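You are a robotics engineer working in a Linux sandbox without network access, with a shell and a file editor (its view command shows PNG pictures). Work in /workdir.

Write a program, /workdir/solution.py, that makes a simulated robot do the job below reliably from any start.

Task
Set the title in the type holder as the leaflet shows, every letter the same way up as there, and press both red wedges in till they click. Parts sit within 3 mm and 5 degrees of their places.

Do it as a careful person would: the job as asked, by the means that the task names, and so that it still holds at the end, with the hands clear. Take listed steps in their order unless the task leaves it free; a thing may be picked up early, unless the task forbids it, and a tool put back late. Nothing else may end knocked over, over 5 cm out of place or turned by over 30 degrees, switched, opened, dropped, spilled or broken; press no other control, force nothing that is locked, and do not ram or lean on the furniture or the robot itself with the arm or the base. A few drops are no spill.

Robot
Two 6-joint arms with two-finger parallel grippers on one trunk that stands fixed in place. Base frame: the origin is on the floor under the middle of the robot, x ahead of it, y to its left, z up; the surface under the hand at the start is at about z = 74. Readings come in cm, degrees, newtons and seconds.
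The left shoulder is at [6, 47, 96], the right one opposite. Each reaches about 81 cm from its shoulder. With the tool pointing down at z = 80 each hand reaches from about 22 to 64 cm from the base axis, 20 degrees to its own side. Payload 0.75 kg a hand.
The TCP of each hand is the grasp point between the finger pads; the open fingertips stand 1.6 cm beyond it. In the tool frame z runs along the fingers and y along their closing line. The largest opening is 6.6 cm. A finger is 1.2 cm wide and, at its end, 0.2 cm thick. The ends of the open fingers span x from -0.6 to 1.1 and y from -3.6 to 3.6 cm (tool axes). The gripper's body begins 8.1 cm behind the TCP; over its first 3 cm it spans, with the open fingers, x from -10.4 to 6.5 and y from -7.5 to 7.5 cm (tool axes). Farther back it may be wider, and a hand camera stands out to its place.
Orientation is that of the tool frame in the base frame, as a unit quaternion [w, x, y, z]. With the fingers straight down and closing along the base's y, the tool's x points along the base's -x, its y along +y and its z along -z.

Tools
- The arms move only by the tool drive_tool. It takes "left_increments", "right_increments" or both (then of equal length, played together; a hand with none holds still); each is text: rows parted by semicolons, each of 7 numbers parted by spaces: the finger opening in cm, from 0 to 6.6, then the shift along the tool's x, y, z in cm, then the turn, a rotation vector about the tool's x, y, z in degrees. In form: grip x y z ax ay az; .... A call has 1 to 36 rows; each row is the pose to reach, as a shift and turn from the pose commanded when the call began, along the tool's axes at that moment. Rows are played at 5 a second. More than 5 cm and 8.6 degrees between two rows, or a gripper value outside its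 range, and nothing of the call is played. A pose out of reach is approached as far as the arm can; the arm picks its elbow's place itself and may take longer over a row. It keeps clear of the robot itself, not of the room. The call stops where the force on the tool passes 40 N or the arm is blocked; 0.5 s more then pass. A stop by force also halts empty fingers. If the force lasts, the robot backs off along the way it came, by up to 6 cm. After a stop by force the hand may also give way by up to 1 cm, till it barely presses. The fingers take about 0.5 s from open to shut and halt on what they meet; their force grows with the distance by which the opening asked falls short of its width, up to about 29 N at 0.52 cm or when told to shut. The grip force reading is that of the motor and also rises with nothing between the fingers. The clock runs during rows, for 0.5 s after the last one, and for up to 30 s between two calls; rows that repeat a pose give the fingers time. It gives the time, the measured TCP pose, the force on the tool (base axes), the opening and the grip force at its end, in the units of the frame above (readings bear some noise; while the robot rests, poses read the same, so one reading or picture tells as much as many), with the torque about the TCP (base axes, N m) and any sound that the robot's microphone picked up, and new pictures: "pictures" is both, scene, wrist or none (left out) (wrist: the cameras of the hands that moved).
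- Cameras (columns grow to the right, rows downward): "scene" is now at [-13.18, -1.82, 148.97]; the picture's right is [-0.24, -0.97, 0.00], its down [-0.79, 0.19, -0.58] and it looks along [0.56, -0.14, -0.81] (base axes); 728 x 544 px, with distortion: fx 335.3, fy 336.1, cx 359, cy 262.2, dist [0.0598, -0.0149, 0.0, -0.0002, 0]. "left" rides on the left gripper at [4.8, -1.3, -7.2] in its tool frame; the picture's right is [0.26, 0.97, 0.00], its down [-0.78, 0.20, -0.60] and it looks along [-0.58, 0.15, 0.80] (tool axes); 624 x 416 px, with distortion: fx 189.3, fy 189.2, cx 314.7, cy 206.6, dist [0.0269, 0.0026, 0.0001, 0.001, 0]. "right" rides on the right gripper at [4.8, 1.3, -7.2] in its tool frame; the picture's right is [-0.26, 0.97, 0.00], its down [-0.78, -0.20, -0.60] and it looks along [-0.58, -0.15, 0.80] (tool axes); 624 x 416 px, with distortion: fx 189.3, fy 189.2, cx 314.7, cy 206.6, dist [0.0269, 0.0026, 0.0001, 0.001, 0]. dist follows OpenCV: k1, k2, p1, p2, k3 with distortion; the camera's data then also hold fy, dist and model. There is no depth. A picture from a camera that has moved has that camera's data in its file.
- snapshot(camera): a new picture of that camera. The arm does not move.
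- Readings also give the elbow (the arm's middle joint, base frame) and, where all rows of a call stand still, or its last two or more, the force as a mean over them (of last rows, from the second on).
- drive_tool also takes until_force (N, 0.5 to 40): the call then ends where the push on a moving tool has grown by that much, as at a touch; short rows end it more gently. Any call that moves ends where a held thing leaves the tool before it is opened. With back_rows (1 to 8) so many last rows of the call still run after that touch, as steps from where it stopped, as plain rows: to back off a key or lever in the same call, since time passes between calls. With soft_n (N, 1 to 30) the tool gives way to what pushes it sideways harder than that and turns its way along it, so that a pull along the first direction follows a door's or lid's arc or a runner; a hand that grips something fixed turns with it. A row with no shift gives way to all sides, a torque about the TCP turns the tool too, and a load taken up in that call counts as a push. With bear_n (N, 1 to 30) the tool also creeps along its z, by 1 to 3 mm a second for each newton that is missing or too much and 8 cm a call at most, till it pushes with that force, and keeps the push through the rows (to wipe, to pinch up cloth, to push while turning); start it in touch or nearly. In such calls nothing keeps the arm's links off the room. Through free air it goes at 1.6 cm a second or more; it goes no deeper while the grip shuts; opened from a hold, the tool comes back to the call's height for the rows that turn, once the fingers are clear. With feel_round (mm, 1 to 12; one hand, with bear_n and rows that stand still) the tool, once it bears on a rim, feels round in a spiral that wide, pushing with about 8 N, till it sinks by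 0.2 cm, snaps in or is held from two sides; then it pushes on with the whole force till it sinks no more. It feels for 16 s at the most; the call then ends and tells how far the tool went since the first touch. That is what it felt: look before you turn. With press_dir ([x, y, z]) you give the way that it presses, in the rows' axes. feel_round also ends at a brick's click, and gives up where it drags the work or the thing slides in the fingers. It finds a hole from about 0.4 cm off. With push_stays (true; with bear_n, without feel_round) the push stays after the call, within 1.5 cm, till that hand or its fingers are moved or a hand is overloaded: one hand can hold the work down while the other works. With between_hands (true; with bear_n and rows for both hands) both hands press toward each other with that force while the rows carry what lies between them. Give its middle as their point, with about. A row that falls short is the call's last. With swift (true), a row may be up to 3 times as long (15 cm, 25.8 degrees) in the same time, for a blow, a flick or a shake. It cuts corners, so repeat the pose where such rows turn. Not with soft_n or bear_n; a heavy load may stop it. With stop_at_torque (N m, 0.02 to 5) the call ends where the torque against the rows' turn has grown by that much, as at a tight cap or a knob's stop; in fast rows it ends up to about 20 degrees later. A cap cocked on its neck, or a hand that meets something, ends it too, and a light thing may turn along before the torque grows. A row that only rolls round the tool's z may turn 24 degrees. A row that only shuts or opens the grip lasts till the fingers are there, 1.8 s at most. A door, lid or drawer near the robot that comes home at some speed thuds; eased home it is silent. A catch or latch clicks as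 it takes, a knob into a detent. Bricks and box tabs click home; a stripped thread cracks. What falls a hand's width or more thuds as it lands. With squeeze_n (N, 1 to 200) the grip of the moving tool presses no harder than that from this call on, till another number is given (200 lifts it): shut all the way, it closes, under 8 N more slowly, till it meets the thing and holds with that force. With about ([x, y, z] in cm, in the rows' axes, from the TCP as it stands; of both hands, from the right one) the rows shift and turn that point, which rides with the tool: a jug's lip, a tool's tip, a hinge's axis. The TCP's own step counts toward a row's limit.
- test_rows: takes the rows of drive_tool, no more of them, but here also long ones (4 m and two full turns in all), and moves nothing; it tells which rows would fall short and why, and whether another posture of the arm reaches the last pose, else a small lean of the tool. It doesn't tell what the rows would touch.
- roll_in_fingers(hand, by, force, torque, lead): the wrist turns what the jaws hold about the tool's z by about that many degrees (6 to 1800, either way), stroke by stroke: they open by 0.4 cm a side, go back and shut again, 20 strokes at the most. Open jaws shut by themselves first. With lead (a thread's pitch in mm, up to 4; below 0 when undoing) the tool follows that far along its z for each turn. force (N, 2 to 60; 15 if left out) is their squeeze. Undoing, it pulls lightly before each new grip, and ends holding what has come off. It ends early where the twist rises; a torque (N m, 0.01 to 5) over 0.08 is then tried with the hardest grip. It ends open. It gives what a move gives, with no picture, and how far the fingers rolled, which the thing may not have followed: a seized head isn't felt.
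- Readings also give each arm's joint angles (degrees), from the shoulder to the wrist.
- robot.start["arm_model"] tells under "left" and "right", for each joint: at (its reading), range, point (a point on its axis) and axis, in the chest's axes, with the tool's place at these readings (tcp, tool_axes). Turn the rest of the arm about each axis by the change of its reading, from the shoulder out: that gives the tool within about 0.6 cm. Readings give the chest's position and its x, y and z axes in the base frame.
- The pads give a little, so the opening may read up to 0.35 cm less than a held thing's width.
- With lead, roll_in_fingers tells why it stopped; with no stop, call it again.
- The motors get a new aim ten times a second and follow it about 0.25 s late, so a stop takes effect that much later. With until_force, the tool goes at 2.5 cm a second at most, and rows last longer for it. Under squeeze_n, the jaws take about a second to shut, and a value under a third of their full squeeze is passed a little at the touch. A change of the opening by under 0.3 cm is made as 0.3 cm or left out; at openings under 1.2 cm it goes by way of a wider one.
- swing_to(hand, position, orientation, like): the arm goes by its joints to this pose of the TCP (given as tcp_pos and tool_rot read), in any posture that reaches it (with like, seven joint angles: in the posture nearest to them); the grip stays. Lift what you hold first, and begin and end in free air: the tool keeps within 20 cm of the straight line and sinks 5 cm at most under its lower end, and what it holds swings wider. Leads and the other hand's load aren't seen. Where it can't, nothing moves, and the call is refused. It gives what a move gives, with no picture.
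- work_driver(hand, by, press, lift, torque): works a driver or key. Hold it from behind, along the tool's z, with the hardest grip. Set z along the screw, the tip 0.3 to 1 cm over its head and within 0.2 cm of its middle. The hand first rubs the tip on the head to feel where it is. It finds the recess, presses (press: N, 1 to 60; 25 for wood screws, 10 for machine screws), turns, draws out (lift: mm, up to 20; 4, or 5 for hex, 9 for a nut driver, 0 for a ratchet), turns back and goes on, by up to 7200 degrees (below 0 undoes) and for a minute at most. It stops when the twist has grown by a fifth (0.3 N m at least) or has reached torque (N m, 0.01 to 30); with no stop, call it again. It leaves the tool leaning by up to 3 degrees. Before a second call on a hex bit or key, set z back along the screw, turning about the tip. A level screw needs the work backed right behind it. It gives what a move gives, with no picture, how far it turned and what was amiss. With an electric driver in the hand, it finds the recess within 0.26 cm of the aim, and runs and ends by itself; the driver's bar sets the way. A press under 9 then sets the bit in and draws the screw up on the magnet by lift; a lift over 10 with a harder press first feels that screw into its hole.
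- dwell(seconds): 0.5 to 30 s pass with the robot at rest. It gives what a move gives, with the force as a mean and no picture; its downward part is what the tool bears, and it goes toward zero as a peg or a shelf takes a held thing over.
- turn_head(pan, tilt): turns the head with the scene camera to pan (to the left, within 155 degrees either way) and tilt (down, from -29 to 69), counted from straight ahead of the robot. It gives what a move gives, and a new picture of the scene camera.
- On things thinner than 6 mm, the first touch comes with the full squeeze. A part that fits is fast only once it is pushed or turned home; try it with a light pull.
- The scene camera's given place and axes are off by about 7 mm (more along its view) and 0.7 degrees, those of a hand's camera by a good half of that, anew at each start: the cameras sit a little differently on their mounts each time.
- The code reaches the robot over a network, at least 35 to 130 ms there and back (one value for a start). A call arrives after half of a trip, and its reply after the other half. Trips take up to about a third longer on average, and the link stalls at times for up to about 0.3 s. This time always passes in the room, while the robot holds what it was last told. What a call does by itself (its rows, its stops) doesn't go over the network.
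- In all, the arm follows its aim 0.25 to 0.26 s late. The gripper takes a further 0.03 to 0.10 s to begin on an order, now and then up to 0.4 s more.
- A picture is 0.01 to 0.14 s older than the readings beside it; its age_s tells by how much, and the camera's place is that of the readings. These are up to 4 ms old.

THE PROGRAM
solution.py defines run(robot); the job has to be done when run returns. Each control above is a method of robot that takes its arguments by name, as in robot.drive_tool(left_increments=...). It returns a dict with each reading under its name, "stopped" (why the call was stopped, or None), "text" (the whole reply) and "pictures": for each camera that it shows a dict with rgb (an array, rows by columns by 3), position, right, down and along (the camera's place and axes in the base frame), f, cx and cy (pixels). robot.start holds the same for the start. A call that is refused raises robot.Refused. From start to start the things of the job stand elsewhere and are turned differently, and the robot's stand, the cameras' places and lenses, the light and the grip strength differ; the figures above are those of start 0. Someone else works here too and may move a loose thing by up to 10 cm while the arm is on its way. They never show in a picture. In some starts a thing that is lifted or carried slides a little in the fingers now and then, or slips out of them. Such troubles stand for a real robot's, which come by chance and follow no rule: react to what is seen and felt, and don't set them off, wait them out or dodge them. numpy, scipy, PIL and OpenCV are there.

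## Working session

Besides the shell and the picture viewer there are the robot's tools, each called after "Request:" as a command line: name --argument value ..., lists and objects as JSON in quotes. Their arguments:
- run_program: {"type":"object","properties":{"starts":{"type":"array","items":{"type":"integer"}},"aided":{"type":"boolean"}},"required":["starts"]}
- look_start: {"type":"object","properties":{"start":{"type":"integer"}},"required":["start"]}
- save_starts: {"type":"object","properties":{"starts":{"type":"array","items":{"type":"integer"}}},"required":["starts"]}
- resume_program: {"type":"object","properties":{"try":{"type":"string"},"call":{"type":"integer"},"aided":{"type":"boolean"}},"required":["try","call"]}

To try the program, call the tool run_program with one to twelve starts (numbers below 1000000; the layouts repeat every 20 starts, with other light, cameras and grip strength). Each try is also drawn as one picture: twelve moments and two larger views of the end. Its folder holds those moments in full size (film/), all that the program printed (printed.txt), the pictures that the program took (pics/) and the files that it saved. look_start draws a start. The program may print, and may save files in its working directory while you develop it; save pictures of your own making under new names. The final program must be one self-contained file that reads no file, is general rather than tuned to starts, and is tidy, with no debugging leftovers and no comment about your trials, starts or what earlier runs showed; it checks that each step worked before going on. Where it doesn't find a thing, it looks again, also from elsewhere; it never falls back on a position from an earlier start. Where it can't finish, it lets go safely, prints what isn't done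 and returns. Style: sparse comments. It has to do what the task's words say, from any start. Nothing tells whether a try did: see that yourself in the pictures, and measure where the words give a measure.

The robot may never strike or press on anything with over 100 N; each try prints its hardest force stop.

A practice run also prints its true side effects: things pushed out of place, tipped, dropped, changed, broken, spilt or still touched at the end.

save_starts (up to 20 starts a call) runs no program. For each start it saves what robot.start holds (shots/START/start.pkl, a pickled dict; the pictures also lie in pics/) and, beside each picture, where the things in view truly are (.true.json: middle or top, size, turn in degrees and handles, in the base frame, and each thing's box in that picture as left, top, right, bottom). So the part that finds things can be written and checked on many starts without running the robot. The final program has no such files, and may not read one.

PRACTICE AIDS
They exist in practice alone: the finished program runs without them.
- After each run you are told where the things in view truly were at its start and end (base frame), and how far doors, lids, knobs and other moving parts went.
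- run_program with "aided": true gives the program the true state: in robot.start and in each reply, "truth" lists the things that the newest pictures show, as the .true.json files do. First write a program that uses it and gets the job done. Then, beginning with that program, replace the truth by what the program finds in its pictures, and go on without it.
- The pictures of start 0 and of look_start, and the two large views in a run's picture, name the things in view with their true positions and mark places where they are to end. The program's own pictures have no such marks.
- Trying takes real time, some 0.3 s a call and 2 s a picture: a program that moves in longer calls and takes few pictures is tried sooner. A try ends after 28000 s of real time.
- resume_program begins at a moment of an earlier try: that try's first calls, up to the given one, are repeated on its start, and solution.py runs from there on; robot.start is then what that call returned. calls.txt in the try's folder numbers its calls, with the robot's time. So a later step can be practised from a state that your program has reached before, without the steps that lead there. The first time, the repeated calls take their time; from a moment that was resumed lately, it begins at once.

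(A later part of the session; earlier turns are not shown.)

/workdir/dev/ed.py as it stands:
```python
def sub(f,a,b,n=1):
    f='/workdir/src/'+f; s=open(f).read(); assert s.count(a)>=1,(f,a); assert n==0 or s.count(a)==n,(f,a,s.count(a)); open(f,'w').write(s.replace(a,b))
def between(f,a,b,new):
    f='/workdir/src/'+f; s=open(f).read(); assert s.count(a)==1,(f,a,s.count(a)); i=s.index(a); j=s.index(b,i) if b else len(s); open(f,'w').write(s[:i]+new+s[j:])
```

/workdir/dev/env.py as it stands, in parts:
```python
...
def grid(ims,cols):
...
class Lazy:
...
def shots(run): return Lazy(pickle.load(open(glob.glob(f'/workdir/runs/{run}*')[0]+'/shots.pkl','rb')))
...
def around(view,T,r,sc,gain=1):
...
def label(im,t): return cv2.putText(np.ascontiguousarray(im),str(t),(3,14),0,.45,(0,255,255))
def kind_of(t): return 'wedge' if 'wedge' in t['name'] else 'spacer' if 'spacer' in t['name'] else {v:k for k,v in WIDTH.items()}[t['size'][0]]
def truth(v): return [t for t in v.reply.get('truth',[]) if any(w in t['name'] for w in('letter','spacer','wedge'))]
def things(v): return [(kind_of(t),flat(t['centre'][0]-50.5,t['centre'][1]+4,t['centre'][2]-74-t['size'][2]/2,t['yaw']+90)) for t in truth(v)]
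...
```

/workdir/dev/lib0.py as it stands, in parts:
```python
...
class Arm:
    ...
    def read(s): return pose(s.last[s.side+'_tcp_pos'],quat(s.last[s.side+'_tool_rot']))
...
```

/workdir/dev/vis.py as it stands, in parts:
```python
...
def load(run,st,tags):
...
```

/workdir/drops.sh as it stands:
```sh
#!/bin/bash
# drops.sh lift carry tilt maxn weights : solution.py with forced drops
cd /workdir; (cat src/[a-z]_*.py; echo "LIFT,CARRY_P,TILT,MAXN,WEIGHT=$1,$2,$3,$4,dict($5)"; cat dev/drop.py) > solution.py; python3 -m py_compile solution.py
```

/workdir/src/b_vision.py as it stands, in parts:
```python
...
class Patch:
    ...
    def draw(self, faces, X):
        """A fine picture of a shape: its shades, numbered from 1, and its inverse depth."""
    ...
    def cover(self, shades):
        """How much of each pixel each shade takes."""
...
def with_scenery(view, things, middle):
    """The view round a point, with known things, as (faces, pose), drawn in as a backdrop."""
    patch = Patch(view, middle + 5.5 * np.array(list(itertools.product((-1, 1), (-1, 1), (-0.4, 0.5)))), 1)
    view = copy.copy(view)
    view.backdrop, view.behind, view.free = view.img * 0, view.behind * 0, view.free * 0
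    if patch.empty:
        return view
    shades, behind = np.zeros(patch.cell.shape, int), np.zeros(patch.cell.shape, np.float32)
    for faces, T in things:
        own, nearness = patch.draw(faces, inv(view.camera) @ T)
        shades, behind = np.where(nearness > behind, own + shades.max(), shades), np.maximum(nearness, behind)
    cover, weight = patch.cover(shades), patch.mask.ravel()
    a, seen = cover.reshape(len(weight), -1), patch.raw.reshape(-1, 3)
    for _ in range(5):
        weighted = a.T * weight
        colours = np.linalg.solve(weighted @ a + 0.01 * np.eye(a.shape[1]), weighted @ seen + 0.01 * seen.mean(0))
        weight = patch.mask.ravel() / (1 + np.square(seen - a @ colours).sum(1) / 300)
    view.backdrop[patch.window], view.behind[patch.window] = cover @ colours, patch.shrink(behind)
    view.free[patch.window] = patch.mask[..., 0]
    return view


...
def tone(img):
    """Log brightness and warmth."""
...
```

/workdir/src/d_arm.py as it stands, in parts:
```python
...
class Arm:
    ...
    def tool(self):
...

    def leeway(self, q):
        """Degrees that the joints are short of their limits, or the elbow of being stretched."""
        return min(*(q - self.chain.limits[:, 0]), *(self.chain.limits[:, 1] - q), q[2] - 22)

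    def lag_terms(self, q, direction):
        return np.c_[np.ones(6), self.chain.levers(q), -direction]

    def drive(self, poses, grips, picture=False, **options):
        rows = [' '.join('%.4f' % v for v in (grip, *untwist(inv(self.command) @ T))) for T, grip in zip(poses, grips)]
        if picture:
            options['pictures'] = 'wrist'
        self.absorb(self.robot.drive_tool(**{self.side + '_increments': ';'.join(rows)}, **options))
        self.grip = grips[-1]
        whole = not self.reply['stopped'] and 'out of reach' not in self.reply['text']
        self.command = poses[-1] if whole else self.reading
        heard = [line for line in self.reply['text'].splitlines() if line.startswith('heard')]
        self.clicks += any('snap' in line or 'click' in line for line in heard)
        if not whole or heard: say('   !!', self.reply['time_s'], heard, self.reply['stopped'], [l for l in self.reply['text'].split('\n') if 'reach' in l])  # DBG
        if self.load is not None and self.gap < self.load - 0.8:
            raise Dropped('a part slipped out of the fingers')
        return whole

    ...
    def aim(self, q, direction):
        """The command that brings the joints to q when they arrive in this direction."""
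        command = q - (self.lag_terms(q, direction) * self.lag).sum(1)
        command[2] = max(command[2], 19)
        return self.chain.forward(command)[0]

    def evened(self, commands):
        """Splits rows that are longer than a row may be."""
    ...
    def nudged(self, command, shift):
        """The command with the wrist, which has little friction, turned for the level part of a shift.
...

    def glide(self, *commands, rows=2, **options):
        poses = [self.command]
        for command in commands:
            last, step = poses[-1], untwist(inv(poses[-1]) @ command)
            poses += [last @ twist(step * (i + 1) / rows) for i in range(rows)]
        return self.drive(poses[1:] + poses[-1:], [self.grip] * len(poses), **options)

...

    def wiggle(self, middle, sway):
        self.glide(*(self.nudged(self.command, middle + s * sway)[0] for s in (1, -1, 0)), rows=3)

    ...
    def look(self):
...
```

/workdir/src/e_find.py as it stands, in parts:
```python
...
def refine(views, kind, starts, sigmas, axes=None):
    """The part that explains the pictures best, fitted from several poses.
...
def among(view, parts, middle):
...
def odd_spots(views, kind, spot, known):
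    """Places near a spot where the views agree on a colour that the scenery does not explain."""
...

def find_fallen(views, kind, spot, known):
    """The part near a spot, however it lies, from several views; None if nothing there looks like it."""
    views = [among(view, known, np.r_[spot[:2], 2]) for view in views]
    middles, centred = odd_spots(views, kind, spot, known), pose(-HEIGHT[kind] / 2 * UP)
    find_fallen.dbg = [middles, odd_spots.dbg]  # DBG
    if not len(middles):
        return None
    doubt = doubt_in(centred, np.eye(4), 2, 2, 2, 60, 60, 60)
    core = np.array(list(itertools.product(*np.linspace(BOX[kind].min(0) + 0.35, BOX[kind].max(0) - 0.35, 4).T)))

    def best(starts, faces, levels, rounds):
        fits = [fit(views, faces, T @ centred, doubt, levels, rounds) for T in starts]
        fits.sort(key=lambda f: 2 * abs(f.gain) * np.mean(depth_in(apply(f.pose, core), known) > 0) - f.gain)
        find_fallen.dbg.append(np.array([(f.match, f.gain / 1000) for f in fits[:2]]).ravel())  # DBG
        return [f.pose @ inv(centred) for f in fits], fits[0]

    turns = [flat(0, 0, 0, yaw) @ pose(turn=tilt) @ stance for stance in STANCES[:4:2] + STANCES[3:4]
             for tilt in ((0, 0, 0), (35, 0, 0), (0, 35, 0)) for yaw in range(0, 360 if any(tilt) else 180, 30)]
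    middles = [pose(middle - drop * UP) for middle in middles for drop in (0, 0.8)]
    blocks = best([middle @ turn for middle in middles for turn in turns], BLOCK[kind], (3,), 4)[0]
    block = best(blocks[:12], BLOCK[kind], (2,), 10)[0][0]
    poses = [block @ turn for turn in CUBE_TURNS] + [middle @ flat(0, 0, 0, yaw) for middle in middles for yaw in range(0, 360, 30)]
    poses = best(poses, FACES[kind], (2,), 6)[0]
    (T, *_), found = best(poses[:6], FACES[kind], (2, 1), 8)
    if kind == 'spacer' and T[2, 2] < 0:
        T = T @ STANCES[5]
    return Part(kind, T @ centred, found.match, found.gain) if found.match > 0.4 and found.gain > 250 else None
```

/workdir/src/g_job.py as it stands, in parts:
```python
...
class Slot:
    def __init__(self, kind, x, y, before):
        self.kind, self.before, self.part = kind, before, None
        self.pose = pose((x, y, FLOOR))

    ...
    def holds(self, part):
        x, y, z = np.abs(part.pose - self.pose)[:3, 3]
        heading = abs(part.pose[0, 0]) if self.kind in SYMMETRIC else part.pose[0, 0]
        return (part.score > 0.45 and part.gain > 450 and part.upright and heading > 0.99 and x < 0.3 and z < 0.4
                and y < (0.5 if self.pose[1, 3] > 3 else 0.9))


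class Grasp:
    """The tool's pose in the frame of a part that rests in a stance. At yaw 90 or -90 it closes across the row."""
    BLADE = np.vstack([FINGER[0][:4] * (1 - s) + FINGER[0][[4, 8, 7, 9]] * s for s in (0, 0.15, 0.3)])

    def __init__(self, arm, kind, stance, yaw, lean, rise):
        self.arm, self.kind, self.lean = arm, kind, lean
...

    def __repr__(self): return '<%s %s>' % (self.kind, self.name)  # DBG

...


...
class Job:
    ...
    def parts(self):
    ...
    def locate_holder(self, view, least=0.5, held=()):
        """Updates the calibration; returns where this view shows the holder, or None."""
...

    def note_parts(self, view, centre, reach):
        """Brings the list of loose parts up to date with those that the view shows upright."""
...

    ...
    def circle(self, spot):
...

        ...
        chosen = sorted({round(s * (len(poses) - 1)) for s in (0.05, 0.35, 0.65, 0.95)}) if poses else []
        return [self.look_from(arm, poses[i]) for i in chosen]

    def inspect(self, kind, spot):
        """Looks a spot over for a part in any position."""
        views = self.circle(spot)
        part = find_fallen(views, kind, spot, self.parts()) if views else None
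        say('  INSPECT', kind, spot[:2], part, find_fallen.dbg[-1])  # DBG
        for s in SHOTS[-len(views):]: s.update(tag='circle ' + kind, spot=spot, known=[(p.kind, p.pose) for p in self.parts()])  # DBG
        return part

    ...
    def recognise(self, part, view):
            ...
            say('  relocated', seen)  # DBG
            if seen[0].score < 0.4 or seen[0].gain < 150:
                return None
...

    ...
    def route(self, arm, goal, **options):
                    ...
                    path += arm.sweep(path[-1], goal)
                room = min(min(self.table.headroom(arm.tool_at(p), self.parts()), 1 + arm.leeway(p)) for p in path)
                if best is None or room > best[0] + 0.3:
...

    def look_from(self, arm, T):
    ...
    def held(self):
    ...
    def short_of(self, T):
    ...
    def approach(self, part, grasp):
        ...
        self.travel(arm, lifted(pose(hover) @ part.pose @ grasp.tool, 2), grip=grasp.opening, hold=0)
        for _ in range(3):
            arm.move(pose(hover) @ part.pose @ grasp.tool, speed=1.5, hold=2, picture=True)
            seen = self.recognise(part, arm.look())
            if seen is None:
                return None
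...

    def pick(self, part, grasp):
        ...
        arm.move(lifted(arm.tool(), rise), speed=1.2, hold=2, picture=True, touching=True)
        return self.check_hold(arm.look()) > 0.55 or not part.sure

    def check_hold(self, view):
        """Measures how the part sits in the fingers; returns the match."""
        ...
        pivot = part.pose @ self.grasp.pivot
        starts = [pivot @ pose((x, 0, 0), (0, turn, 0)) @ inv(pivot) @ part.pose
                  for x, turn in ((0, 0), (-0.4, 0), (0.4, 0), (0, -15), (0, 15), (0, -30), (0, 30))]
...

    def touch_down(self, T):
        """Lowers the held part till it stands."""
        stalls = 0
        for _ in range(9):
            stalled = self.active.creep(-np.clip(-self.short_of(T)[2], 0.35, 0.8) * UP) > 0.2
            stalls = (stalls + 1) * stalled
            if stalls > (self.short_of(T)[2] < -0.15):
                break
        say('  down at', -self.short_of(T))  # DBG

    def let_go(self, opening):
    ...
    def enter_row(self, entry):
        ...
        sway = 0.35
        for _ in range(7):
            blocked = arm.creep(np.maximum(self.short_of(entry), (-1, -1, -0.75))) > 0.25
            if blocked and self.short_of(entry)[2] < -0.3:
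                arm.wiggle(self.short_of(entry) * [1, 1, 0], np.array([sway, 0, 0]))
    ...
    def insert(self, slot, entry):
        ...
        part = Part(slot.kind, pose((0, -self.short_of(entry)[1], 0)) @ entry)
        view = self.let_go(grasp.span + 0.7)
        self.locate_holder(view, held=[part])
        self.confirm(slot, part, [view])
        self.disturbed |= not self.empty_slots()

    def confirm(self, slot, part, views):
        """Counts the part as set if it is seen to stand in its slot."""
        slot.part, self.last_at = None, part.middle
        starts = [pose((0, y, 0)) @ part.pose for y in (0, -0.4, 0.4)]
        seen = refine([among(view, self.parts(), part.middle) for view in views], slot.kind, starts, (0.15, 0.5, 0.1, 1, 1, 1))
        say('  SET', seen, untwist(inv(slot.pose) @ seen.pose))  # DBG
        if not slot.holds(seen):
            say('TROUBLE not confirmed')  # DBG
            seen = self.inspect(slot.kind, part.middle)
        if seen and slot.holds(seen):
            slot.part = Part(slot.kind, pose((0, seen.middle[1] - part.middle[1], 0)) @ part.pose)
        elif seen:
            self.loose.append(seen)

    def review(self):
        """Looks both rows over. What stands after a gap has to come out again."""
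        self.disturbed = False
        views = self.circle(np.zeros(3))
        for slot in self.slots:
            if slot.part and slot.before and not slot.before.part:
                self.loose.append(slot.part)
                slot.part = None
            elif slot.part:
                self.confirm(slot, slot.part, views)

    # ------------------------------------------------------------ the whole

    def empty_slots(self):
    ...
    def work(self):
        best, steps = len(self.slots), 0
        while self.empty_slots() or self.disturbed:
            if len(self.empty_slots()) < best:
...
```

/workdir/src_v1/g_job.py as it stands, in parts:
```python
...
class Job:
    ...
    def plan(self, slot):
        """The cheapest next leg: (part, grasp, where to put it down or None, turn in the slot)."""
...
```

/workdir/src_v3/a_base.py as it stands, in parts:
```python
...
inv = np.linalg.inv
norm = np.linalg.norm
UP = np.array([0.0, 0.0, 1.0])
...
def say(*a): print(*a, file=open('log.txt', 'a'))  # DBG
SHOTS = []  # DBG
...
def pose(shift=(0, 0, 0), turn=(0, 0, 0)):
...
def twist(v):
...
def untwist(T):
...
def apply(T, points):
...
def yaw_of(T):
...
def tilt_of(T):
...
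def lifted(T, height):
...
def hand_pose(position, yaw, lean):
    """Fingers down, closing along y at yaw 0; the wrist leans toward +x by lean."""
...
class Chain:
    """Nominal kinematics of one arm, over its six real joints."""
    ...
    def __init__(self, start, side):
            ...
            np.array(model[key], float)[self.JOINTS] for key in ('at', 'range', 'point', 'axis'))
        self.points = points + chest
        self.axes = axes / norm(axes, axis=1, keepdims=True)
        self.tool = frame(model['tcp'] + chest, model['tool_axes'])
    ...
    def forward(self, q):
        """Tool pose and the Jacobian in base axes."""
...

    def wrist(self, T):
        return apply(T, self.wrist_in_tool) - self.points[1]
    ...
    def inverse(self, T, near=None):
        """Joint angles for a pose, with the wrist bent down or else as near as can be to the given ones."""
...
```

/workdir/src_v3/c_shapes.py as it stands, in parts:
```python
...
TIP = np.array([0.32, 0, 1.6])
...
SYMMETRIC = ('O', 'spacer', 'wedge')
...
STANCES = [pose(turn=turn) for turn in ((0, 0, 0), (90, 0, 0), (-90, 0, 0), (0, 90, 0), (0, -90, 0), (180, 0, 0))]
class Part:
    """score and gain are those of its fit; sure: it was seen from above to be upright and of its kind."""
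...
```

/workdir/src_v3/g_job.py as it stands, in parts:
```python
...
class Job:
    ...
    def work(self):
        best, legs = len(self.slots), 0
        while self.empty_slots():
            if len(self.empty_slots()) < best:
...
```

```bash
cd /workdir && f=runs/017_start18/log.txt; n=$(grep -n "748.9" $f | head -1 | cut -d: -f1); sed -n "$((n-24)),$((n-4))p" $f | cut -c1-130; grep -h "SET" $f | head -6 | cut -c1-100; grep -h "in at" $f | head -6; python3 - <<'EOF'
exec(open('/workdir/dev/env.py').read())
S=shots('017_start18')
idx=[i for i,t in enumerate(S.tags) if t=='insert wedge']; print(idx)
ims=[]
for n in idx[:3]:
    v=S[n]; print(n,v.reply['time_s'],[(kind_of(t),t['centre'],t.get('tilt')) for t in truth(v) if t['centre'][0]>51 and -3<t['centre'][1]<4])
    im,off=around(v,pose((2.2,5.2,2.5)),60,3); ims.append(label(im,n))
cv2.imwrite('v/a.png',grid(ims,3))
EOF
```

```text
PLAN 2.2 wedge(6.3 24.8 0.80 1 q0.83/383!) <wedge ('l', 90, 35, 0)> wedge(2.2 5.7 0.92 0 q0.00/0)
   mv l t716 [ 6.24 25.78  9.42] err [-0.04 -0.13  0.1 ] 0.3 F [0.7, 0.5, 2.3] g 3.51
   mv l t718 [ 6.25 25.79  7.42] err [-0.1  -0.09  0.04] 0.3 F [0.4, -0.6, 1.3] g 3.51
  seen [wedge(6.3 24.7 0.83 1 q0.88/338!)]
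   mv l t719 [ 6.27 25.74  5.95] err [-0.   -0.12  0.09] 0.5 F [1.5, -0.3, 1.3] g 3.51
   creep [ 0.01  0.13 -1.69] err [-0.18  0.04 -0.19] F [-1.6  1.   0.6]
   creep [ 0.13 -0.03 -0.26] err [-0.05  0.08 -0.02] F [-0.8  1.2  1.8]
  gripped 2.09 [-0.02  0.09 -0.04]
   mv l t726 [ 6.25 25.82  8.23] err [0.03 0.   0.11] 0.3 F [1.8, -0.4, -2.7] g 2.09
  held [-0.   -0.1  -0.02 -1.77  0.    0.11] 0.92
   mv l t729 [2.18 6.88 8.31] err [-0.38 -0.05 -0.08] 0.2 F [-6.2, 6.2, 0.6] g 2.09
   mv l t730 [2.19 6.88 6.83] err [ 0.2   0.22 -0.22] 0.5 F [-6.7, 4.8, 1.5] g 2.09
  held [-0.    0.04 -0.01 -0.23 -0.   -0.  ] 0.56
  holder [ 0.07  0.2   0.1   0.34 -0.6  -0.25] 0.73 6.4
   mv l t732 [2.23 6.85 6.1 ] err [ 0.14 -0.11 -0.08] 0.4 F [7.6, -6.0, -2.4] g 2.09
   creep [-0.15  0.1  -0.47] err [-0.07 -0.03  0.2 ] F [ 0.1 -0.2 -0.7]
   creep [ 0.08  0.02 -0.75] err [ 0.17 -0.13  0.85] F [ 2.4 -2.2  0.1]
  enter [-0.18  0.15  1.42] True [-4.5  2.7  0.4]
   creep [ 0.18 -0.15 -0.75] err [ 0.24 -0.04  0.73] F [-2.6  1.6  0.7]
  enter [0.   0.03 1.13] True [-1.2  0.  -0.6]
   mv l t745 [2.24 6.87 8.76] err [ 0.28 -0.07  0.04] 0.7 F [0.4, 0.1, -2.2] g 2.09
  SET P(2.1 -5.4 0.92 0 q0.74/1935) [-0.07  0.14  0.    0.08 -0.04  0.03]
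  SET O(2.2 -3.5 0.88 0 q0.85/1923) [-0.01  0.09 -0.04  0.06 -0.11  0.07]
  SET C(2.1 -1.5 0.92 0 q0.73/1136) [-0.06  0.02  0.01 -0.05 -0.03  0.01]
  SET K(2.2 0.7 0.90 -0 q0.77/1013) [ 0.03  0.26 -0.02 -0.05 -0.   -0.04]
  SET E(2.2 2.4 0.91 -0 q0.80/1394) [-0.02  0.22 -0.01  0.01 -0.05 -0.05]
  SET T(2.1 3.9 0.92 0 q0.74/1658) [-0.06 -0.05  0.    0.01 -0.07  0.02]
  in at [-0.05  0.1   0.04] [4.6 5.6 4.9]
  in at [-0.03  0.06  0.04] [-1.4  1.3  6.1]
  in at [-0.01 -0.16  0.05] [ 9.  10.5  6.8]
  in at [ 0.04  0.24 -0.07] [ 0.6 -0.3  5.3]
  in at [-0.02  0.03 -0.12] [-3.1  0.4  4.8]
  in at [-0.05 -0.08  0.1 ] [4.  6.8 4.8]
[97, 98, 99, 100, 126, 127, 208, 209]
97 730.4 [('T', [52.7, -0.1, 76.1], 0), ('E', [52.7, -1.8, 76.1], 0), ('wedge', [52.9, 1.9, 79.1], 2)]
98 746.6 [('T', [52.7, -0.1, 76.1], 0), ('E', [52.7, -1.8, 76.1], 0), ('wedge', [52.9, 1.7, 79.0], 0)]
99 756.7 [('T', [52.7, -0.1, 76.1], 0), ('E', [52.7, -1.8, 76.1], 0)]
```

View /workdir/v/a.png

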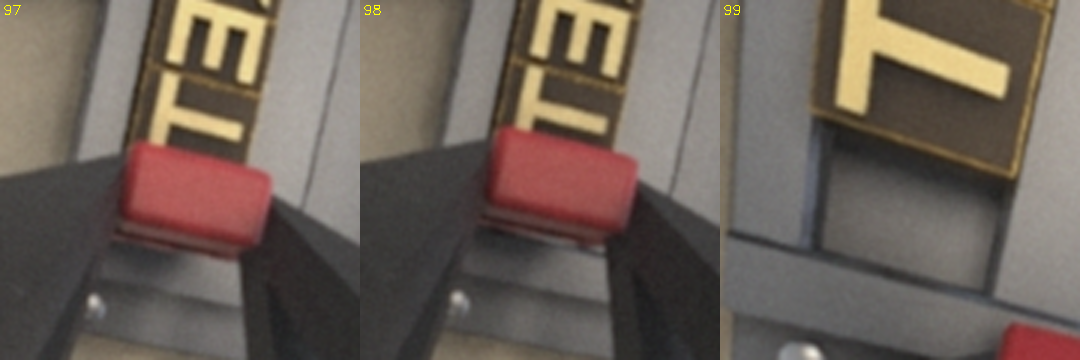

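```bash
cd /workdir; python3 - <<'EOF'
import re,glob,numpy as np
free=[];st=[]
for f in glob.glob('/workdir/runs/01[567]*/log.txt'):
    L=open(f).read().split('\n')
    for i,l in enumerate(L):
        if l.startswith('   creep'):
            a=[np.array(x.split(),float) for x in re.findall(r'\[([^\]]*)\]',l)]
            if a[0][2]>-.3: continue
            if a[1][2]<.12: free.append(a[2][2])
            elif a[1][2]>.2:
                nxt=L[i+1]
                h=float(re.findall(r'\[([^\]]*)\]',nxt)[0].split()[2]) if 'enter' in nxt or 'down at' in nxt else None
                st.append((a[2][2],h,nxt[:8]))
print(len(free),np.percentile(free,[1,10,50,90,97,99]))
print('enter low ',np.sort([s[0] for s in st if 'enter' in s[2] and s[1]<.2]))
print('enter high',sorted([(round(s[0],1),s[1]) for s in st if 'enter' in s[2] and s[1]>=.2]).__repr__().replace('np.float64',''))
print('down',np.sort([s[0] for s in st if 'down' in s[2]]))
print('other',np.sort([s[0] for s in st if s[1] is None]))
EOF
```

```text
557 [-0.3    0.3    1.2    2.2    2.7    3.232]
enter low  [-0.5  0.4  0.6  0.9  2.5  5.3  6.3  7.9 13.1]
enter high [((-1.5), 1.66), ((-1.4), 1.52), ((-0.7), 1.53), ((-0.7), 1.78), ((-0.4), 1.2), ((-0.2), 0.22), ((-0.2), 0.91), ((-0.2), 1.42), ((-0.1), 1.43), ((-0.1), 1.83), ((0.1), 1.32), ((0.1), 1.42), ((0.3), 0.86), ((0.4), 0.81), ((0.4), 0.82), ((0.4), 1.19), ((0.5), 0.25), ((0.5), 1.35), ((0.5), 1.6), ((0.7), 0.28), ((0.7), 1.13), ((0.7), 2.04), ((0.8), 0.54), ((0.8), 0.76), ((0.8), 1.06), ((0.8), 1.41), ((0.9), 0.21), ((1.0), 0.44), ((1.2), 0.83), ((1.3), 0.27), ((1.3), 0.64), ((1.3), 1.31), ((1.5), 0.71), ((1.5), 1.18), ((1.8), 0.65), ((1.9), 0.29), ((1.9), 0.7), ((2.3), 0.5), ((2.4), 0.55), ((2.5), 0.37), ((2.7), 0.7), ((3.0), 0.24), ((3.1), 0.24), ((3.1), 0.38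), ((3.1), 0.48), ((3.1), 0.72), ((3.9), 0.24), ((3.9), 1.04), ((4.0), 0.21), ((4.0), 0.9), ((4.2), 0.7), ((4.4), 0.29), ((4.6), 0.77), ((5.1), 0.32), ((5.3), 0.44), ((5.8), 0.43), ((6.3), 0.44), ((7.5), 0.21), ((7.6), 1.06), ((8.0), 0.29), ((8.4), 0.81), ((8.5), 0.9), ((8.7), 0.91), ((9.5), 0.9), ((13.6), 0.88)]
down [ 0.7  1.2  1.8  2.3  2.6  2.6  2.7  2.9  3.2  3.3  3.3  3.3  3.4  3.5
  3.6  3.6  3.7  3.7  3.8  3.9  3.9  4.   4.3  4.4  4.5  4.5  4.6  4.6
  5.   5.   5.   5.1  5.3  5.3  5.4  5.5  5.7  5.8  5.9  6.1  6.1  6.1
  6.3  6.4  6.5  6.7  6.8  6.9  7.   7.2  7.4  7.6  8.   8.8  9.2 11.2
 13.  20.5]
other [-2.5 -1.7 -1.5 -1.3 -1.1 -1.  -0.8 -0.7 -0.6 -0.5 -0.4 -0.3 -0.1 -0.1
  0.2  0.3  0.3  0.4  0.5  0.6  0.7  0.7  0.7  0.8  0.9  1.   1.   1.
  1.   1.1  1.1  1.2  1.2  1.2  1.2  1.2  1.2  1.3  1.3  1.4  1.4  1.5
  1.5  1.5  1.5  1.5  1.6  1.6  1.6  1.7  1.7  1.8  1.8  1.8  1.9  1.9
  2.   2.   2.1  2.2 10.5]
```

```bash
cd /workdir && python3 - <<'EOF'
import re,glob,numpy as np
R=[]
for f in sorted(glob.glob('/workdir/runs/01[567]*/log.txt')):
    for l in open(f):
        if l.startswith('PLAN'): plan=l; k=0
        if l.startswith('  held'):
            a=np.array(re.findall(r'\[([^\]]*)\]',l)[0].split(),float); s=float(l.split()[-1]); k+=1
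            sure='!' in plan; kind=plan.split()[2].split('(')[0]; R.append((kind,sure,s))
            if sure and (np.abs(a[:3]).max()>.3 or np.abs(a[3:]).max()>4 or s<.6): print(f[14:25],kind,k,a,s)
for kind in 'P O C K E T M spacer wedge'.split():
    print(kind,np.percentile([s for k,su,s in R if k==kind and su],[0,10,50]).round(2),[s for k,su,s in R if k==kind and not su][:14])
EOF
```

```text
016_start14 T 2 [-0.01  0.06 -0.01  0.7  -0.02 -0.05] 0.44
017_start16 C 2 [ -0.02  -0.52   0.   -13.87  -0.03  -0.08] 0.72
017_start16 wedge 1 [ 0.    0.13 -0.1   0.01 -0.   -0.02] 0.52
017_start16 wedge 2 [-0.   -0.02  0.01 -1.22 -0.03 -0.1 ] 0.46
017_start16 M 2 [ 0.01 -0.02  0.08 -0.04  0.04 -0.03] 0.59
017_start17 wedge 2 [ 0.    0.04  0.02 -0.3   0.01  0.04] 0.54
017_start18 wedge 2 [-0.    0.04 -0.01 -0.23 -0.   -0.  ] 0.56
017_start18 wedge 3 [ -0.    -0.84  -0.   -16.3    0.02  -0.06] 0.67
017_start18 wedge 4 [-1.000e-02  6.700e-01  2.700e-01  1.722e+01  6.000e-02  2.400e-01] 0.78
017_start18 wedge 5 [-2.000e-02  1.310e+00  4.200e-01  3.175e+01 -1.000e-02  1.100e-01] 0.43
P [0.68 0.71 0.87] [0.95, 0.91, 0.94, 0.89, 0.88, 0.79, 0.59, 0.7, 0.62, 0.69, 0.1, 0.15, 0.5, 0.35]
O [0.6 0.8 0.9] [0.94, 0.9, 0.92, 0.67, 0.93, 0.89, 0.95, 0.65, 0.92, 0.86, 0.82, 0.81, 0.77]
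C [0.72 0.8  0.88] [0.9, 0.87, 0.91, 0.66, 0.91, 0.94, 0.95, 0.87, 0.66, 0.58, 0.73, 0.73, 0.8, 0.86]
K [0.75 0.77 0.85] [0.88, 0.86, 0.89, 0.81, 0.88, 0.88, 0.88, 0.82, 0.83, 0.81, 0.91, 0.79, 0.85]
E [0.62 0.81 0.88] [0.94, 0.82, 0.89, 0.71, 0.67, 0.95, 0.71, 0.97, 0.63, 0.92, 0.89, 0.98, 0.89, 0.52]
T [0.44 0.76 0.94] [0.91, 0.94, 0.95, 0.96, 0.96, 0.49, 0.95, 0.97, 0.98, 0.76, 0.84, 0.78, 0.84, 0.83]
M [0.59 0.63 0.75] [0.89, 0.84, 0.81, 0.75, 0.84, 0.71, 0.81, 0.7]
spacer [0.69 0.81 0.92] [0.93, 0.92, 0.92, 0.93, 0.88, 0.88, 0.69, 0.78, 0.97, 0.92, 0.94, 0.93, 0.96, 0.93]
wedge [0.43 0.55 0.86] [0.93, 0.68, 0.86, 0.91, 0.94, 0.65, 0.6, 0.48, 0.65, 0.79, 0.79, 0.76, 0.96, 0.73]
```

```bash
cd /workdir && cat > dev/h0.py <<'EOF'
# extracts held views of upright parts -> dev/held.pkl
exec(open('/workdir/dev/env.py').read())
out=[]
for run in sorted(glob.glob('/workdir/runs/01[567]_*')):
    S=shots(run.split('/')[-1]) if not run.endswith('start1') else None
    for n,s in enumerate(S.raw):
        if s['tag'].split(' ')[0] not in('insert','pick') or s['reply'][s['side']+'_grip_force']<20: continue
        kind=s['tag'].split()[1]; v=S[n]; tip=apply(v.tool,TIP)
        th=[(Part(k,T),t) for (k,T),t in zip(things(v),truth(v)) if k==kind and norm(Part(k,T).middle-tip)<2.5]
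        if not th or th[0][1]['tilt']>25: continue
        lean=np.degrees(np.arccos(-v.tool[2,2])); lean=min((42,35,30,24,15),key=lambda l:abs(l-lean))
        if v.tool[2,0]<0 and False: continue
        if abs(v.gap-(2.17 if kind=='wedge' else 2.5))>.2: continue
        yaw=min((-90,90),key=lambda y:abs((yaw_of(v.tool@inv(hand_pose((0,0,0),y,lean)))-yaw_of(th[0][0].pose)+180)%360-180))
        class A: side='l'
        g=Grasp(A,kind,STANCES[0],yaw,lean,0); T=v.tool@inv(g.tool)
        if tilt_of(T)>4: continue
        r={k:x for k,x in s.items()}
        out.append((run[-10:],n,kind,r,T,g.pivot,th[0][1]['tilt']))
print(len(out),[(o[0],o[1],o[2],o[6]) for o in out if o[6]>3])
pickle.dump(out,open('/workdir/dev/held.pkl','wb'))
EOF
OMP_NUM_THREADS=1 python3 dev/h0.py; ls -la dev/held.pkl
```

```text
245 [('015_start0', 84, 'spacer', 4), ('15_start10', 38, 'K', 5), ('15_start10', 63, 'wedge', 11), ('15_start10', 64, 'wedge', 11), ('15_start10', 65, 'wedge', 9), ('15_start10', 66, 'wedge', 6), ('15_start10', 113, 'spacer', 6), ('15_start10', 127, 'spacer', 4), ('17_start16', 35, 'C', 13)]
-rw-r--r-- 1 agent agent 192278182 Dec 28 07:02 dev/held.pkl
```

```bash
cd /workdir && cat > dev/h1.py <<'EOF'
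exec(open('/workdir/dev/env.py').read())
H=pickle.load(open('dev/held.pkl','rb')); L=Lazy([h[3] for h in H]); res=[]
for i,(run,n,kind,_,T,pv,tilt) in enumerate(H):
    if kind not in('wedge',) and i%5 and tilt<4: continue
    v=L[i]; pivot=T@pv; row=[]
    for x,turn in ((0,0),(-.4,0),(.4,0),(0,-15),(0,15),(0,-30),(0,30)):
        p=refine([v],kind,[pivot@pose((x,0,0),(0,turn,0))@inv(pivot)@T],(.4,.06,.25,.7,4,1),pivot)
        d=untwist(inv(pivot)@p.pose@inv(T)@pivot); row.append((d[0],d[2],d[4],p.score,p.gain))
    row=np.array(row); b=row[:,4].argmax(); res.append((run,n,kind,tilt,row))
    if abs(row[b,2]-row[0,2])>3 or row[0,3]<.6 or tilt>3: print(run,n,kind,tilt,row[0],row[b] if b else '')
pickle.dump(res,open('dev/h1.pkl','wb')); print(len(res))
EOF
OMP_NUM_THREADS=1 python3 dev/h1.py
```

```text
015_start0 55 wedge 1 [ -0.08  -0.04  -0.33   0.58 233.68] 
015_start0 84 spacer 4 [  0.14   0.07   0.13   0.89 941.28] 
15_start10 38 K 5 [  -0.04   -0.03   -0.18    0.07 -570.87] [  -0.3     0.     -0.88    0.88 3203.8 ]
15_start10 55 wedge 1 [ -0.08  -0.06  -0.37   0.56 431.11] 
15_start10 62 wedge 2 [  0.07   0.1   -0.41   0.6  370.44] 
15_start10 63 wedge 11 [  0.05   0.04  -0.07   0.4  -62.97] [-0.06  0.02 14.85  0.21 -6.12]
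15_start10 64 wedge 11 [ 0.07 -0.03 -0.53  0.36 74.43] [ -0.12  -0.1   14.68   0.45 165.4 ]
15_start10 65 wedge 9 [ -0.15   0.01   1.37   0.56 546.2 ] 
15_start10 66 wedge 6 [ -0.15  -0.     1.37   0.54 495.99] 
15_start10 71 wedge 1 [  0.09   0.01   0.6    0.71 316.69] [ -0.14  -0.05 -27.73   0.18 402.46]
15_start10 113 spacer 6 [-0.19  0.01 -1.23  0.27 21.86] [  0.17   0.03 -29.08   0.39 183.23]
15_start10 127 spacer 4 [ -0.07   0.06  -0.11   0.9  907.92] 
15_start10 150 wedge 1 [  0.08   0.01   0.54   0.5  -61.48] [  0.22   0.16  12.79   0.49 416.59]
15_start11 69 wedge 3 [ -0.13   0.03  -0.78   0.43 461.85] 
16_start14 200 K 0 [  -0.11    0.06   -0.35    0.84 1969.09] [   0.     -0.06  -13.86    0.84 1977.36]
16_start15 78 K 0 [   0.02    0.05   -0.14    0.88 2081.07] [   0.15   -0.04  -15.13    0.89 2205.28]
17_start16 35 C 13 [   0.13   -0.16    0.9     0.76 1544.07] [   0.     -0.13   12.91    0.82 1996.82]
17_start16 38 K 1 [  -0.     -0.01   -0.16    0.36 -509.3 ] [   0.15    0.     15.99    0.86 1669.55]
17_start16 87 wedge 2 [ -0.12  -0.03   0.91   0.51 672.38] 
17_start17 40 K 1 [   0.11   -0.16   -0.27    0.86 1805.85] [   0.26   -0.07  -14.6     0.87 1885.58]
17_start17 81 wedge 0 [ -0.03   0.01   0.5    0.53 265.97] 
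17_start18 97 wedge 2 [ -0.06  -0.01   0.23   0.56 531.54] [  0.23   0.04  32.99   0.42 554.87]
17_start18 98 wedge 0 [ -0.07  -0.     0.4    0.51 389.6 ] [ -0.41  -0.06  16.42   0.67 527.92]
17_start18 129 spacer 0 [   0.04   -0.25   -0.63    0.95 1363.57] [   0.18   -0.    -14.39    0.93 1680.81]
91
```

```bash
cd /workdir && python3 - <<'EOF'
exec(open('/workdir/dev/ed.py').read())
a='a_base.py'
sub(a,"        self.points = points + chest\n","        self.limits[2, 0] = 19  # the elbow is never stretched\n        self.points = points + chest\n")
sub(a,'''    def wrist(self, T):''','''    def within_limits(self, q):
        return self.forward(np.clip(q, self.limits[:, 0] + 0.3, self.limits[:, 1] - 0.3))[0]

    def leeway(self, q):
        return min(*(q - self.limits[:, 0]), *(self.limits[:, 1] - q))

    def wrist(self, T):''')
d='d_arm.py'
between(d,"    def leeway(self, q):","    def lag_terms","")
sub(d,"""        command = q - (self.lag_terms(q, direction) * self.lag).sum(1)
        command[2] = max(command[2], 19)
        return self.chain.forward(command)[0]
""","""        return self.chain.within_limits(q - (self.lag_terms(q, direction) * self.lag).sum(1))
""")
between(d,"    def glide(self","    def wiggle",'''    def glide(self, *commands, rows=2):
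        poses = [self.command]
        for command in commands:
            command = self.chain.within_limits(self.chain.inverse(command, self.q))
            last, step = poses[-1], untwist(inv(poses[-1]) @ command)
            poses += [last @ twist(step * (i + 1) / rows) for i in range(rows)]
        poses = self.evened(poses[1:] + poses[-1:])
        return self.drive(poses, [self.grip] * len(poses))

    def creep(self, shift):
        """Carries a descent on by a small shift; True if something holds the hand up."""
        here = self.tool()
        command, rest = self.nudged(self.command, shift)
        self.glide(lifted(command, min(rest, 0)), rows=int(norm(shift) / 0.35) + 1)
        say('   creep', shift, 'err', (self.tool() - here)[:3, 3] - shift, 'F', self.force)  # DBG
        return (self.tool() - here)[2, 3] - shift[2] > 0.2 and self.force[2] > 2.7

''')
g='g_job.py'
sub(g,"1 + arm.leeway(p))","arm.chain.leeway(p))")
sub(g,"""        for _ in range(3):
            if arm.creep((goal - arm.tool())[:3, 3] * [0.7, 0.7, 1]) < 0.2:
                break
""","""        for _ in range(4):
            if arm.creep((goal - arm.tool())[:3, 3] * [0.7, 0.7, 1]) or (arm.tool() - goal)[2, 3] < 0.15:
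                break
""")
sub(g,"return self.check_hold(arm.look()) > 0.55 or not part.sure","return self.check_hold(arm.look()) > 0.35 or not part.sure")
between(g,"        starts = [pivot @ pose((x, 0, 0), (0, turn, 0))","    def touch_down",'''
        def slid(shifts, turns):
            starts = [pivot @ pose((x, 0, 0), (0, turn, 0)) @ inv(pivot) @ part.pose for x in shifts for turn in turns]
            return refine([view], part.kind, starts, (0.4, 0.06, 0.25, 0.7, 4, 1), pivot)

        seen = slid([0], [0])
        if seen.score < 0.65:
            seen, turned = slid([0, -0.4, 0.4], [0]), slid([0], [-30, -15, 15, 30])
            if turned.score > max(0.72, seen.score + 0.1):
                seen = turned
        say('  held', untwist(inv(part.pose) @ seen.pose), '%.2f' % seen.score)  # DBG
        if seen.score > 0.45:
            self.in_hand = inv(view.tool) @ seen.pose
        return seen.score

''')
between(g,"        stalls = 0\n","        say('  down at'",'''        for _ in range(9):
            if self.active.creep(-np.clip(-self.short_of(T)[2], 0.35, 0.8) * UP):
                if self.short_of(T)[2] > -0.2 or self.active.force[2] > 5:
                    break
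''')
sub(g,"""        for _ in range(7):
            blocked = arm.creep(np.maximum(self.short_of(entry), (-1, -1, -0.75))) > 0.25
""","""        for _ in range(9):
            blocked = arm.creep(np.maximum(self.short_of(entry), (-1, -1, -0.75)))
""")
sub(g,"if seen[0].score < 0.4 or seen[0].gain < 150:","if seen[0].gain < (150 if seen[0].score > 0.4 else 400):")
sub('e_find.py',"if found.match > 0.4 and found.gain > 250 else None","if found.gain > (250 if found.match > 0.4 else 1500) else None")
b='b_vision.py'
sub(b,'''    """The view round a point, with known things, as (faces, pose), drawn in as a backdrop."""''','''    """The view round a point, with known things, as (faces, pose), drawn in as a backdrop. The first is grey."""''')
sub(b,'''    shades, behind = np.zeros(patch.cell.shape, int), np.zeros(patch.cell.shape, np.float32)
    for faces, T in things:
''','''    shades, behind = patch.draw(things[0][0], inv(view.camera) @ things[0][1])
    shades, greys = shades.astype(int), int(shades.max()) + 1
    for faces, T in things[1:]:
''')
sub(b,"own + shades.max(), shades)","own + max(greys, shades.max()), shades)")
sub(b,'''    cover, weight = patch.cover(shades), patch.mask.ravel()
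''','''    cover = patch.cover(shades)
    foreign = (cover[..., 1:greys].sum(2) > 0.5) & (tone(patch.raw)[..., 1] > 0.6)
    weight = usable = patch.mask.ravel() * ~foreign.ravel()
''')
sub(b,"weight = patch.mask.ravel() / (1 +","weight = usable / (1 +")
EOF
cat > dev/t.py <<'EOF'
exec(open('dev/env.py').read())
st=pickle.load(open('shots/0/start.pkl','rb')); 
for side in('left','right'):
    c=Chain(st,side); print(c.limits.T); r=np.random.default_rng(0); e=[]
    for i in range(50):
        q=np.array([40,50,45,0,60,40])+r.normal(0,12,6); T=c.forward(q)[0]; e.append(untwist(inv(T)@c.forward(c.inverse(T,q))[0]))
    print(np.abs(e).max(0)*1000)
print(np.uint8(200)+max(100,np.int64(3)) if 0 else '', np.__version__)
EOF
python3 dev/t.py
```

```text
[[-175. -104.   19. -175. -105. -175.]
 [ 175.   70.  178.  175.  126.  175.]]
[5.36 4.16 4.47 0.56 0.58 0.11]
[[-175. -104.   19. -175. -105. -175.]
 [ 175.   70.  178.  175.  126.  175.]]
[3.49 3.73 3.1  2.5  2.63 0.44]
 2.3.5
```

```bash
cd /workdir && python3 - <<'EOF'
exec(open('/workdir/dev/ed.py').read())
sub('b_vision.py',"own + max(greys, shades.max()), shades)","own + shades.max(), shades)")
sub('d_arm.py',"self.clicks += any('snap' in line or 'click' in line for line in heard)","self.clicks += any('snap' in line or 'click' in line for line in heard) - any('pop' in line for line in heard)")
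e='e_find.py'
sub(e,"def find_fallen(views, kind, spot, known):","def find_fallen(views, kind, spot, known, hints=()):")
sub(e,"middles, centred = odd_spots(views, kind, spot, known), pose","middles, centred = [*odd_spots(views, kind, spot, known), *hints], pose")
sub(e,"if not len(middles):","if not middles:")
g='g_job.py'
sub(g,"self.kind, self.before, self.part = kind, before, None","self.kind, self.before, self.part, self.lookout = kind, before, None, None")
between(g,"        x, y, z = np.abs(part.pose - self.pose)[:3, 3]","class Grasp",'''        x, y, z = np.abs(part.pose - self.pose)[:3, 3]
        heading = abs(part.pose[0, 0]) if self.kind in SYMMETRIC else part.pose[0, 0]
        return part.upright and heading > 0.99 and x < 0.3 and z < 0.4 and y < (0.5 if self.pose[1, 3] > 3 else 0.9)


''')
sub(g,'''    def note_parts(self, view''','''    def align(self, view, held=()):
        """Shifts the view so that it shows the holder exactly in its place."""
        holder = self.locate_holder(view, held=held)
        if holder is not None:
            view.camera = inv(holder) @ view.camera
        return view

    def note_parts(self, view''')
sub(g,"""        return [self.look_from(arm, poses[i]) for i in chosen]
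""","""        views = [self.look_from(arm, poses[i]) for i in chosen]
        return [self.align(view) for view in views] if norm(spot[:2]) < 10 else views
""")
sub(g,"def inspect(self, kind, spot):","def inspect(self, kind, spot, hints=()):")
sub(g,"find_fallen(views, kind, spot, self.parts()) if views","find_fallen(views, kind, spot, self.parts(), hints) if views")
sub(g,"for s in SHOTS[-len(views):]: s.update(tag=","for s, v in zip(SHOTS[-len(views):], views): s.update(camera=v.camera, tag=")
between(g,"        view = self.let_go(grasp.span + 0.7)","    # ------------------------------------------------------------ the whole",'''        view = self.let_go(grasp.span + 0.7)
        slot.lookout, self.last_at = (arm, arm.tool()), part.middle
        if slot.kind != 'wedge':
            self.confirm(slot, part, view)
        elif arm.clicks > clicks:
            slot.part = part

    def confirm(self, slot, part, view):
        """Counts the part as set if it is seen to stand in its slot."""
        slot.part, self.last_at = None, part.middle
        view = among(self.align(view, [part]), self.parts(), part.middle)
        starts = [pose((0, y, 0)) @ part.pose for y in (0, -0.4, 0.4)]
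        seen = refine([view], slot.kind, starts, (0.15, 0.5, 0.1, 1, 1, 1))
        say('  SET', seen, untwist(inv(slot.pose) @ seen.pose))  # DBG
        if seen.score < 0.45 or seen.gain < 450 or not slot.holds(seen):
            say('TROUBLE not confirmed')  # DBG
            seen = self.inspect(slot.kind, part.middle, [part.middle])
        if seen and slot.holds(seen):
            slot.part = Part(slot.kind, pose((0, seen.middle[1] - part.middle[1], 0)) @ part.pose)
        elif seen:
            self.loose.append(seen)

    def review(self):
        """Checks the open end of each row, where something may have been knocked over."""
        self.disturbed = False
        for slot in reversed(self.slots):
            if slot.part and any(empty.before is slot for empty in self.empty_slots()):
                self.confirm(slot, slot.part, self.look_from(*slot.lookout))

''')
sub(g,"while self.empty_slots() or self.disturbed:","while self.empty_slots():")
EOF
bash dev/fb.sh 2>&1 | tail -12; cat dev/fb.sh dev/fa0.py | head -60
```

```text
t4 we BAD t94 [-15.  14.] v [3.] 0.19 e15.6 99 0 [ 0.25 -0.43  0.25 -0.49] 6s
t4 sp BAD t0 [-15.  -1.] v [0.5] 0.53 e0.3 13 4 [0.5  0.29 0.44 0.28] 5s
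t4 we BAD t94 [-15.  15.] v [0.6] 0.45 e0.7 -80 6 [0.47 1.16 0.43 1.08] 6s
t4 T BAD t59 [ 2. -3.] v [0.9 3.5] 0.59 e3.9 29 18 [0.72 5.21 0.64 5.05] 10s
20 24
t6 K BAD t137 [2. 4.] v [0.2] 0.68 e0.2 -95 -0 [0.67 5.97 0.65 5.94] 7s
t6 E BAD t90 [-11.  15.] v [0.3] 0.67 e15.6 99 0 [0.4  1.09 0.54 0.95] 7s
21 23
0.46:1. 0.46:1.14 0.46:2.03 0.48:1.64 0.53:2.18 0.59:0.37 0.59:2.83 0.61:1.88 0.61:2.66 0.61:4.36 0.62:1.45 0.62:3.01 export OMP_NUM_THREADS=1; (python3 dev/fa2.py v/a.png 013_start7 014_start4 015_start0 > /tmp/a.txt 2>&1 &  python3 dev/fa2.py v/b.png 014_start6 014_start13 015_start10 015_start11 > /tmp/b.txt 2>&1; wait); grep -hv ' OK ' /tmp/a.txt /tmp/b.txt; cat /tmp/a.txt /tmp/b.txt | grep ' OK ' | sed 's/.*\[ *\([-0-9.]*\) *\([-0-9.]*\) .*/\1:\2/' | sort | head -12 | tr '\n' ' '
exec(open('dev/env.py').read())
H0=inv(flat(50.5,-4,74,0))
def cases(run):
    S=shots(run); out=[]
    for n,v in enumerate(S):
        if v.tag.startswith('lost'):
            V=list(itertools.takewhile(lambda w:w.tag.startswith('circle'),S[n+1:]))
            if not V: continue
            kind=v.tag.split()[1]; known=[Part(k,T) for k,T in V[0].known]
            th=[(apply(H0,t['centre']),t) for w in V for t in truth(w) if kind_of(t)==kind]
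            if not th: continue
            c,t=min(th,key=lambda a:norm(a[0][:2]-V[0].spot[:2]))
            # known: what the program knew, without the sought part; parts dropped before come from the truth if upright
            known=[p for p in known if p.apart(c)>1.3]
            out.append((kind,v,V,known,c,t))
        elif run.startswith('015') and v.tag=='circle' and S[n-1].tag.startswith('insert'):
            V=S[n:n+4]; kind=S[n-1].tag.split()[1]; tip=apply(S[n-1].tool,TIP)
            th=[(apply(H0,t['centre']),t) for t in truth(V[0])]; c,t=min(th,key=lambda a:norm(a[0][:2]-tip[:2])); V[0].spot=c+.5
            known=[p for p in (Part(k,T) for k,T in things(V[0])) if p.apart(c)>.5]
            out.append((kind,V[0],V,known,c,t))
    return out
```

```bash
cd /workdir; ./drops.sh 0.2 0.1 0.2 2 wedge=3,spacer=2
```

```text
(no output)
```

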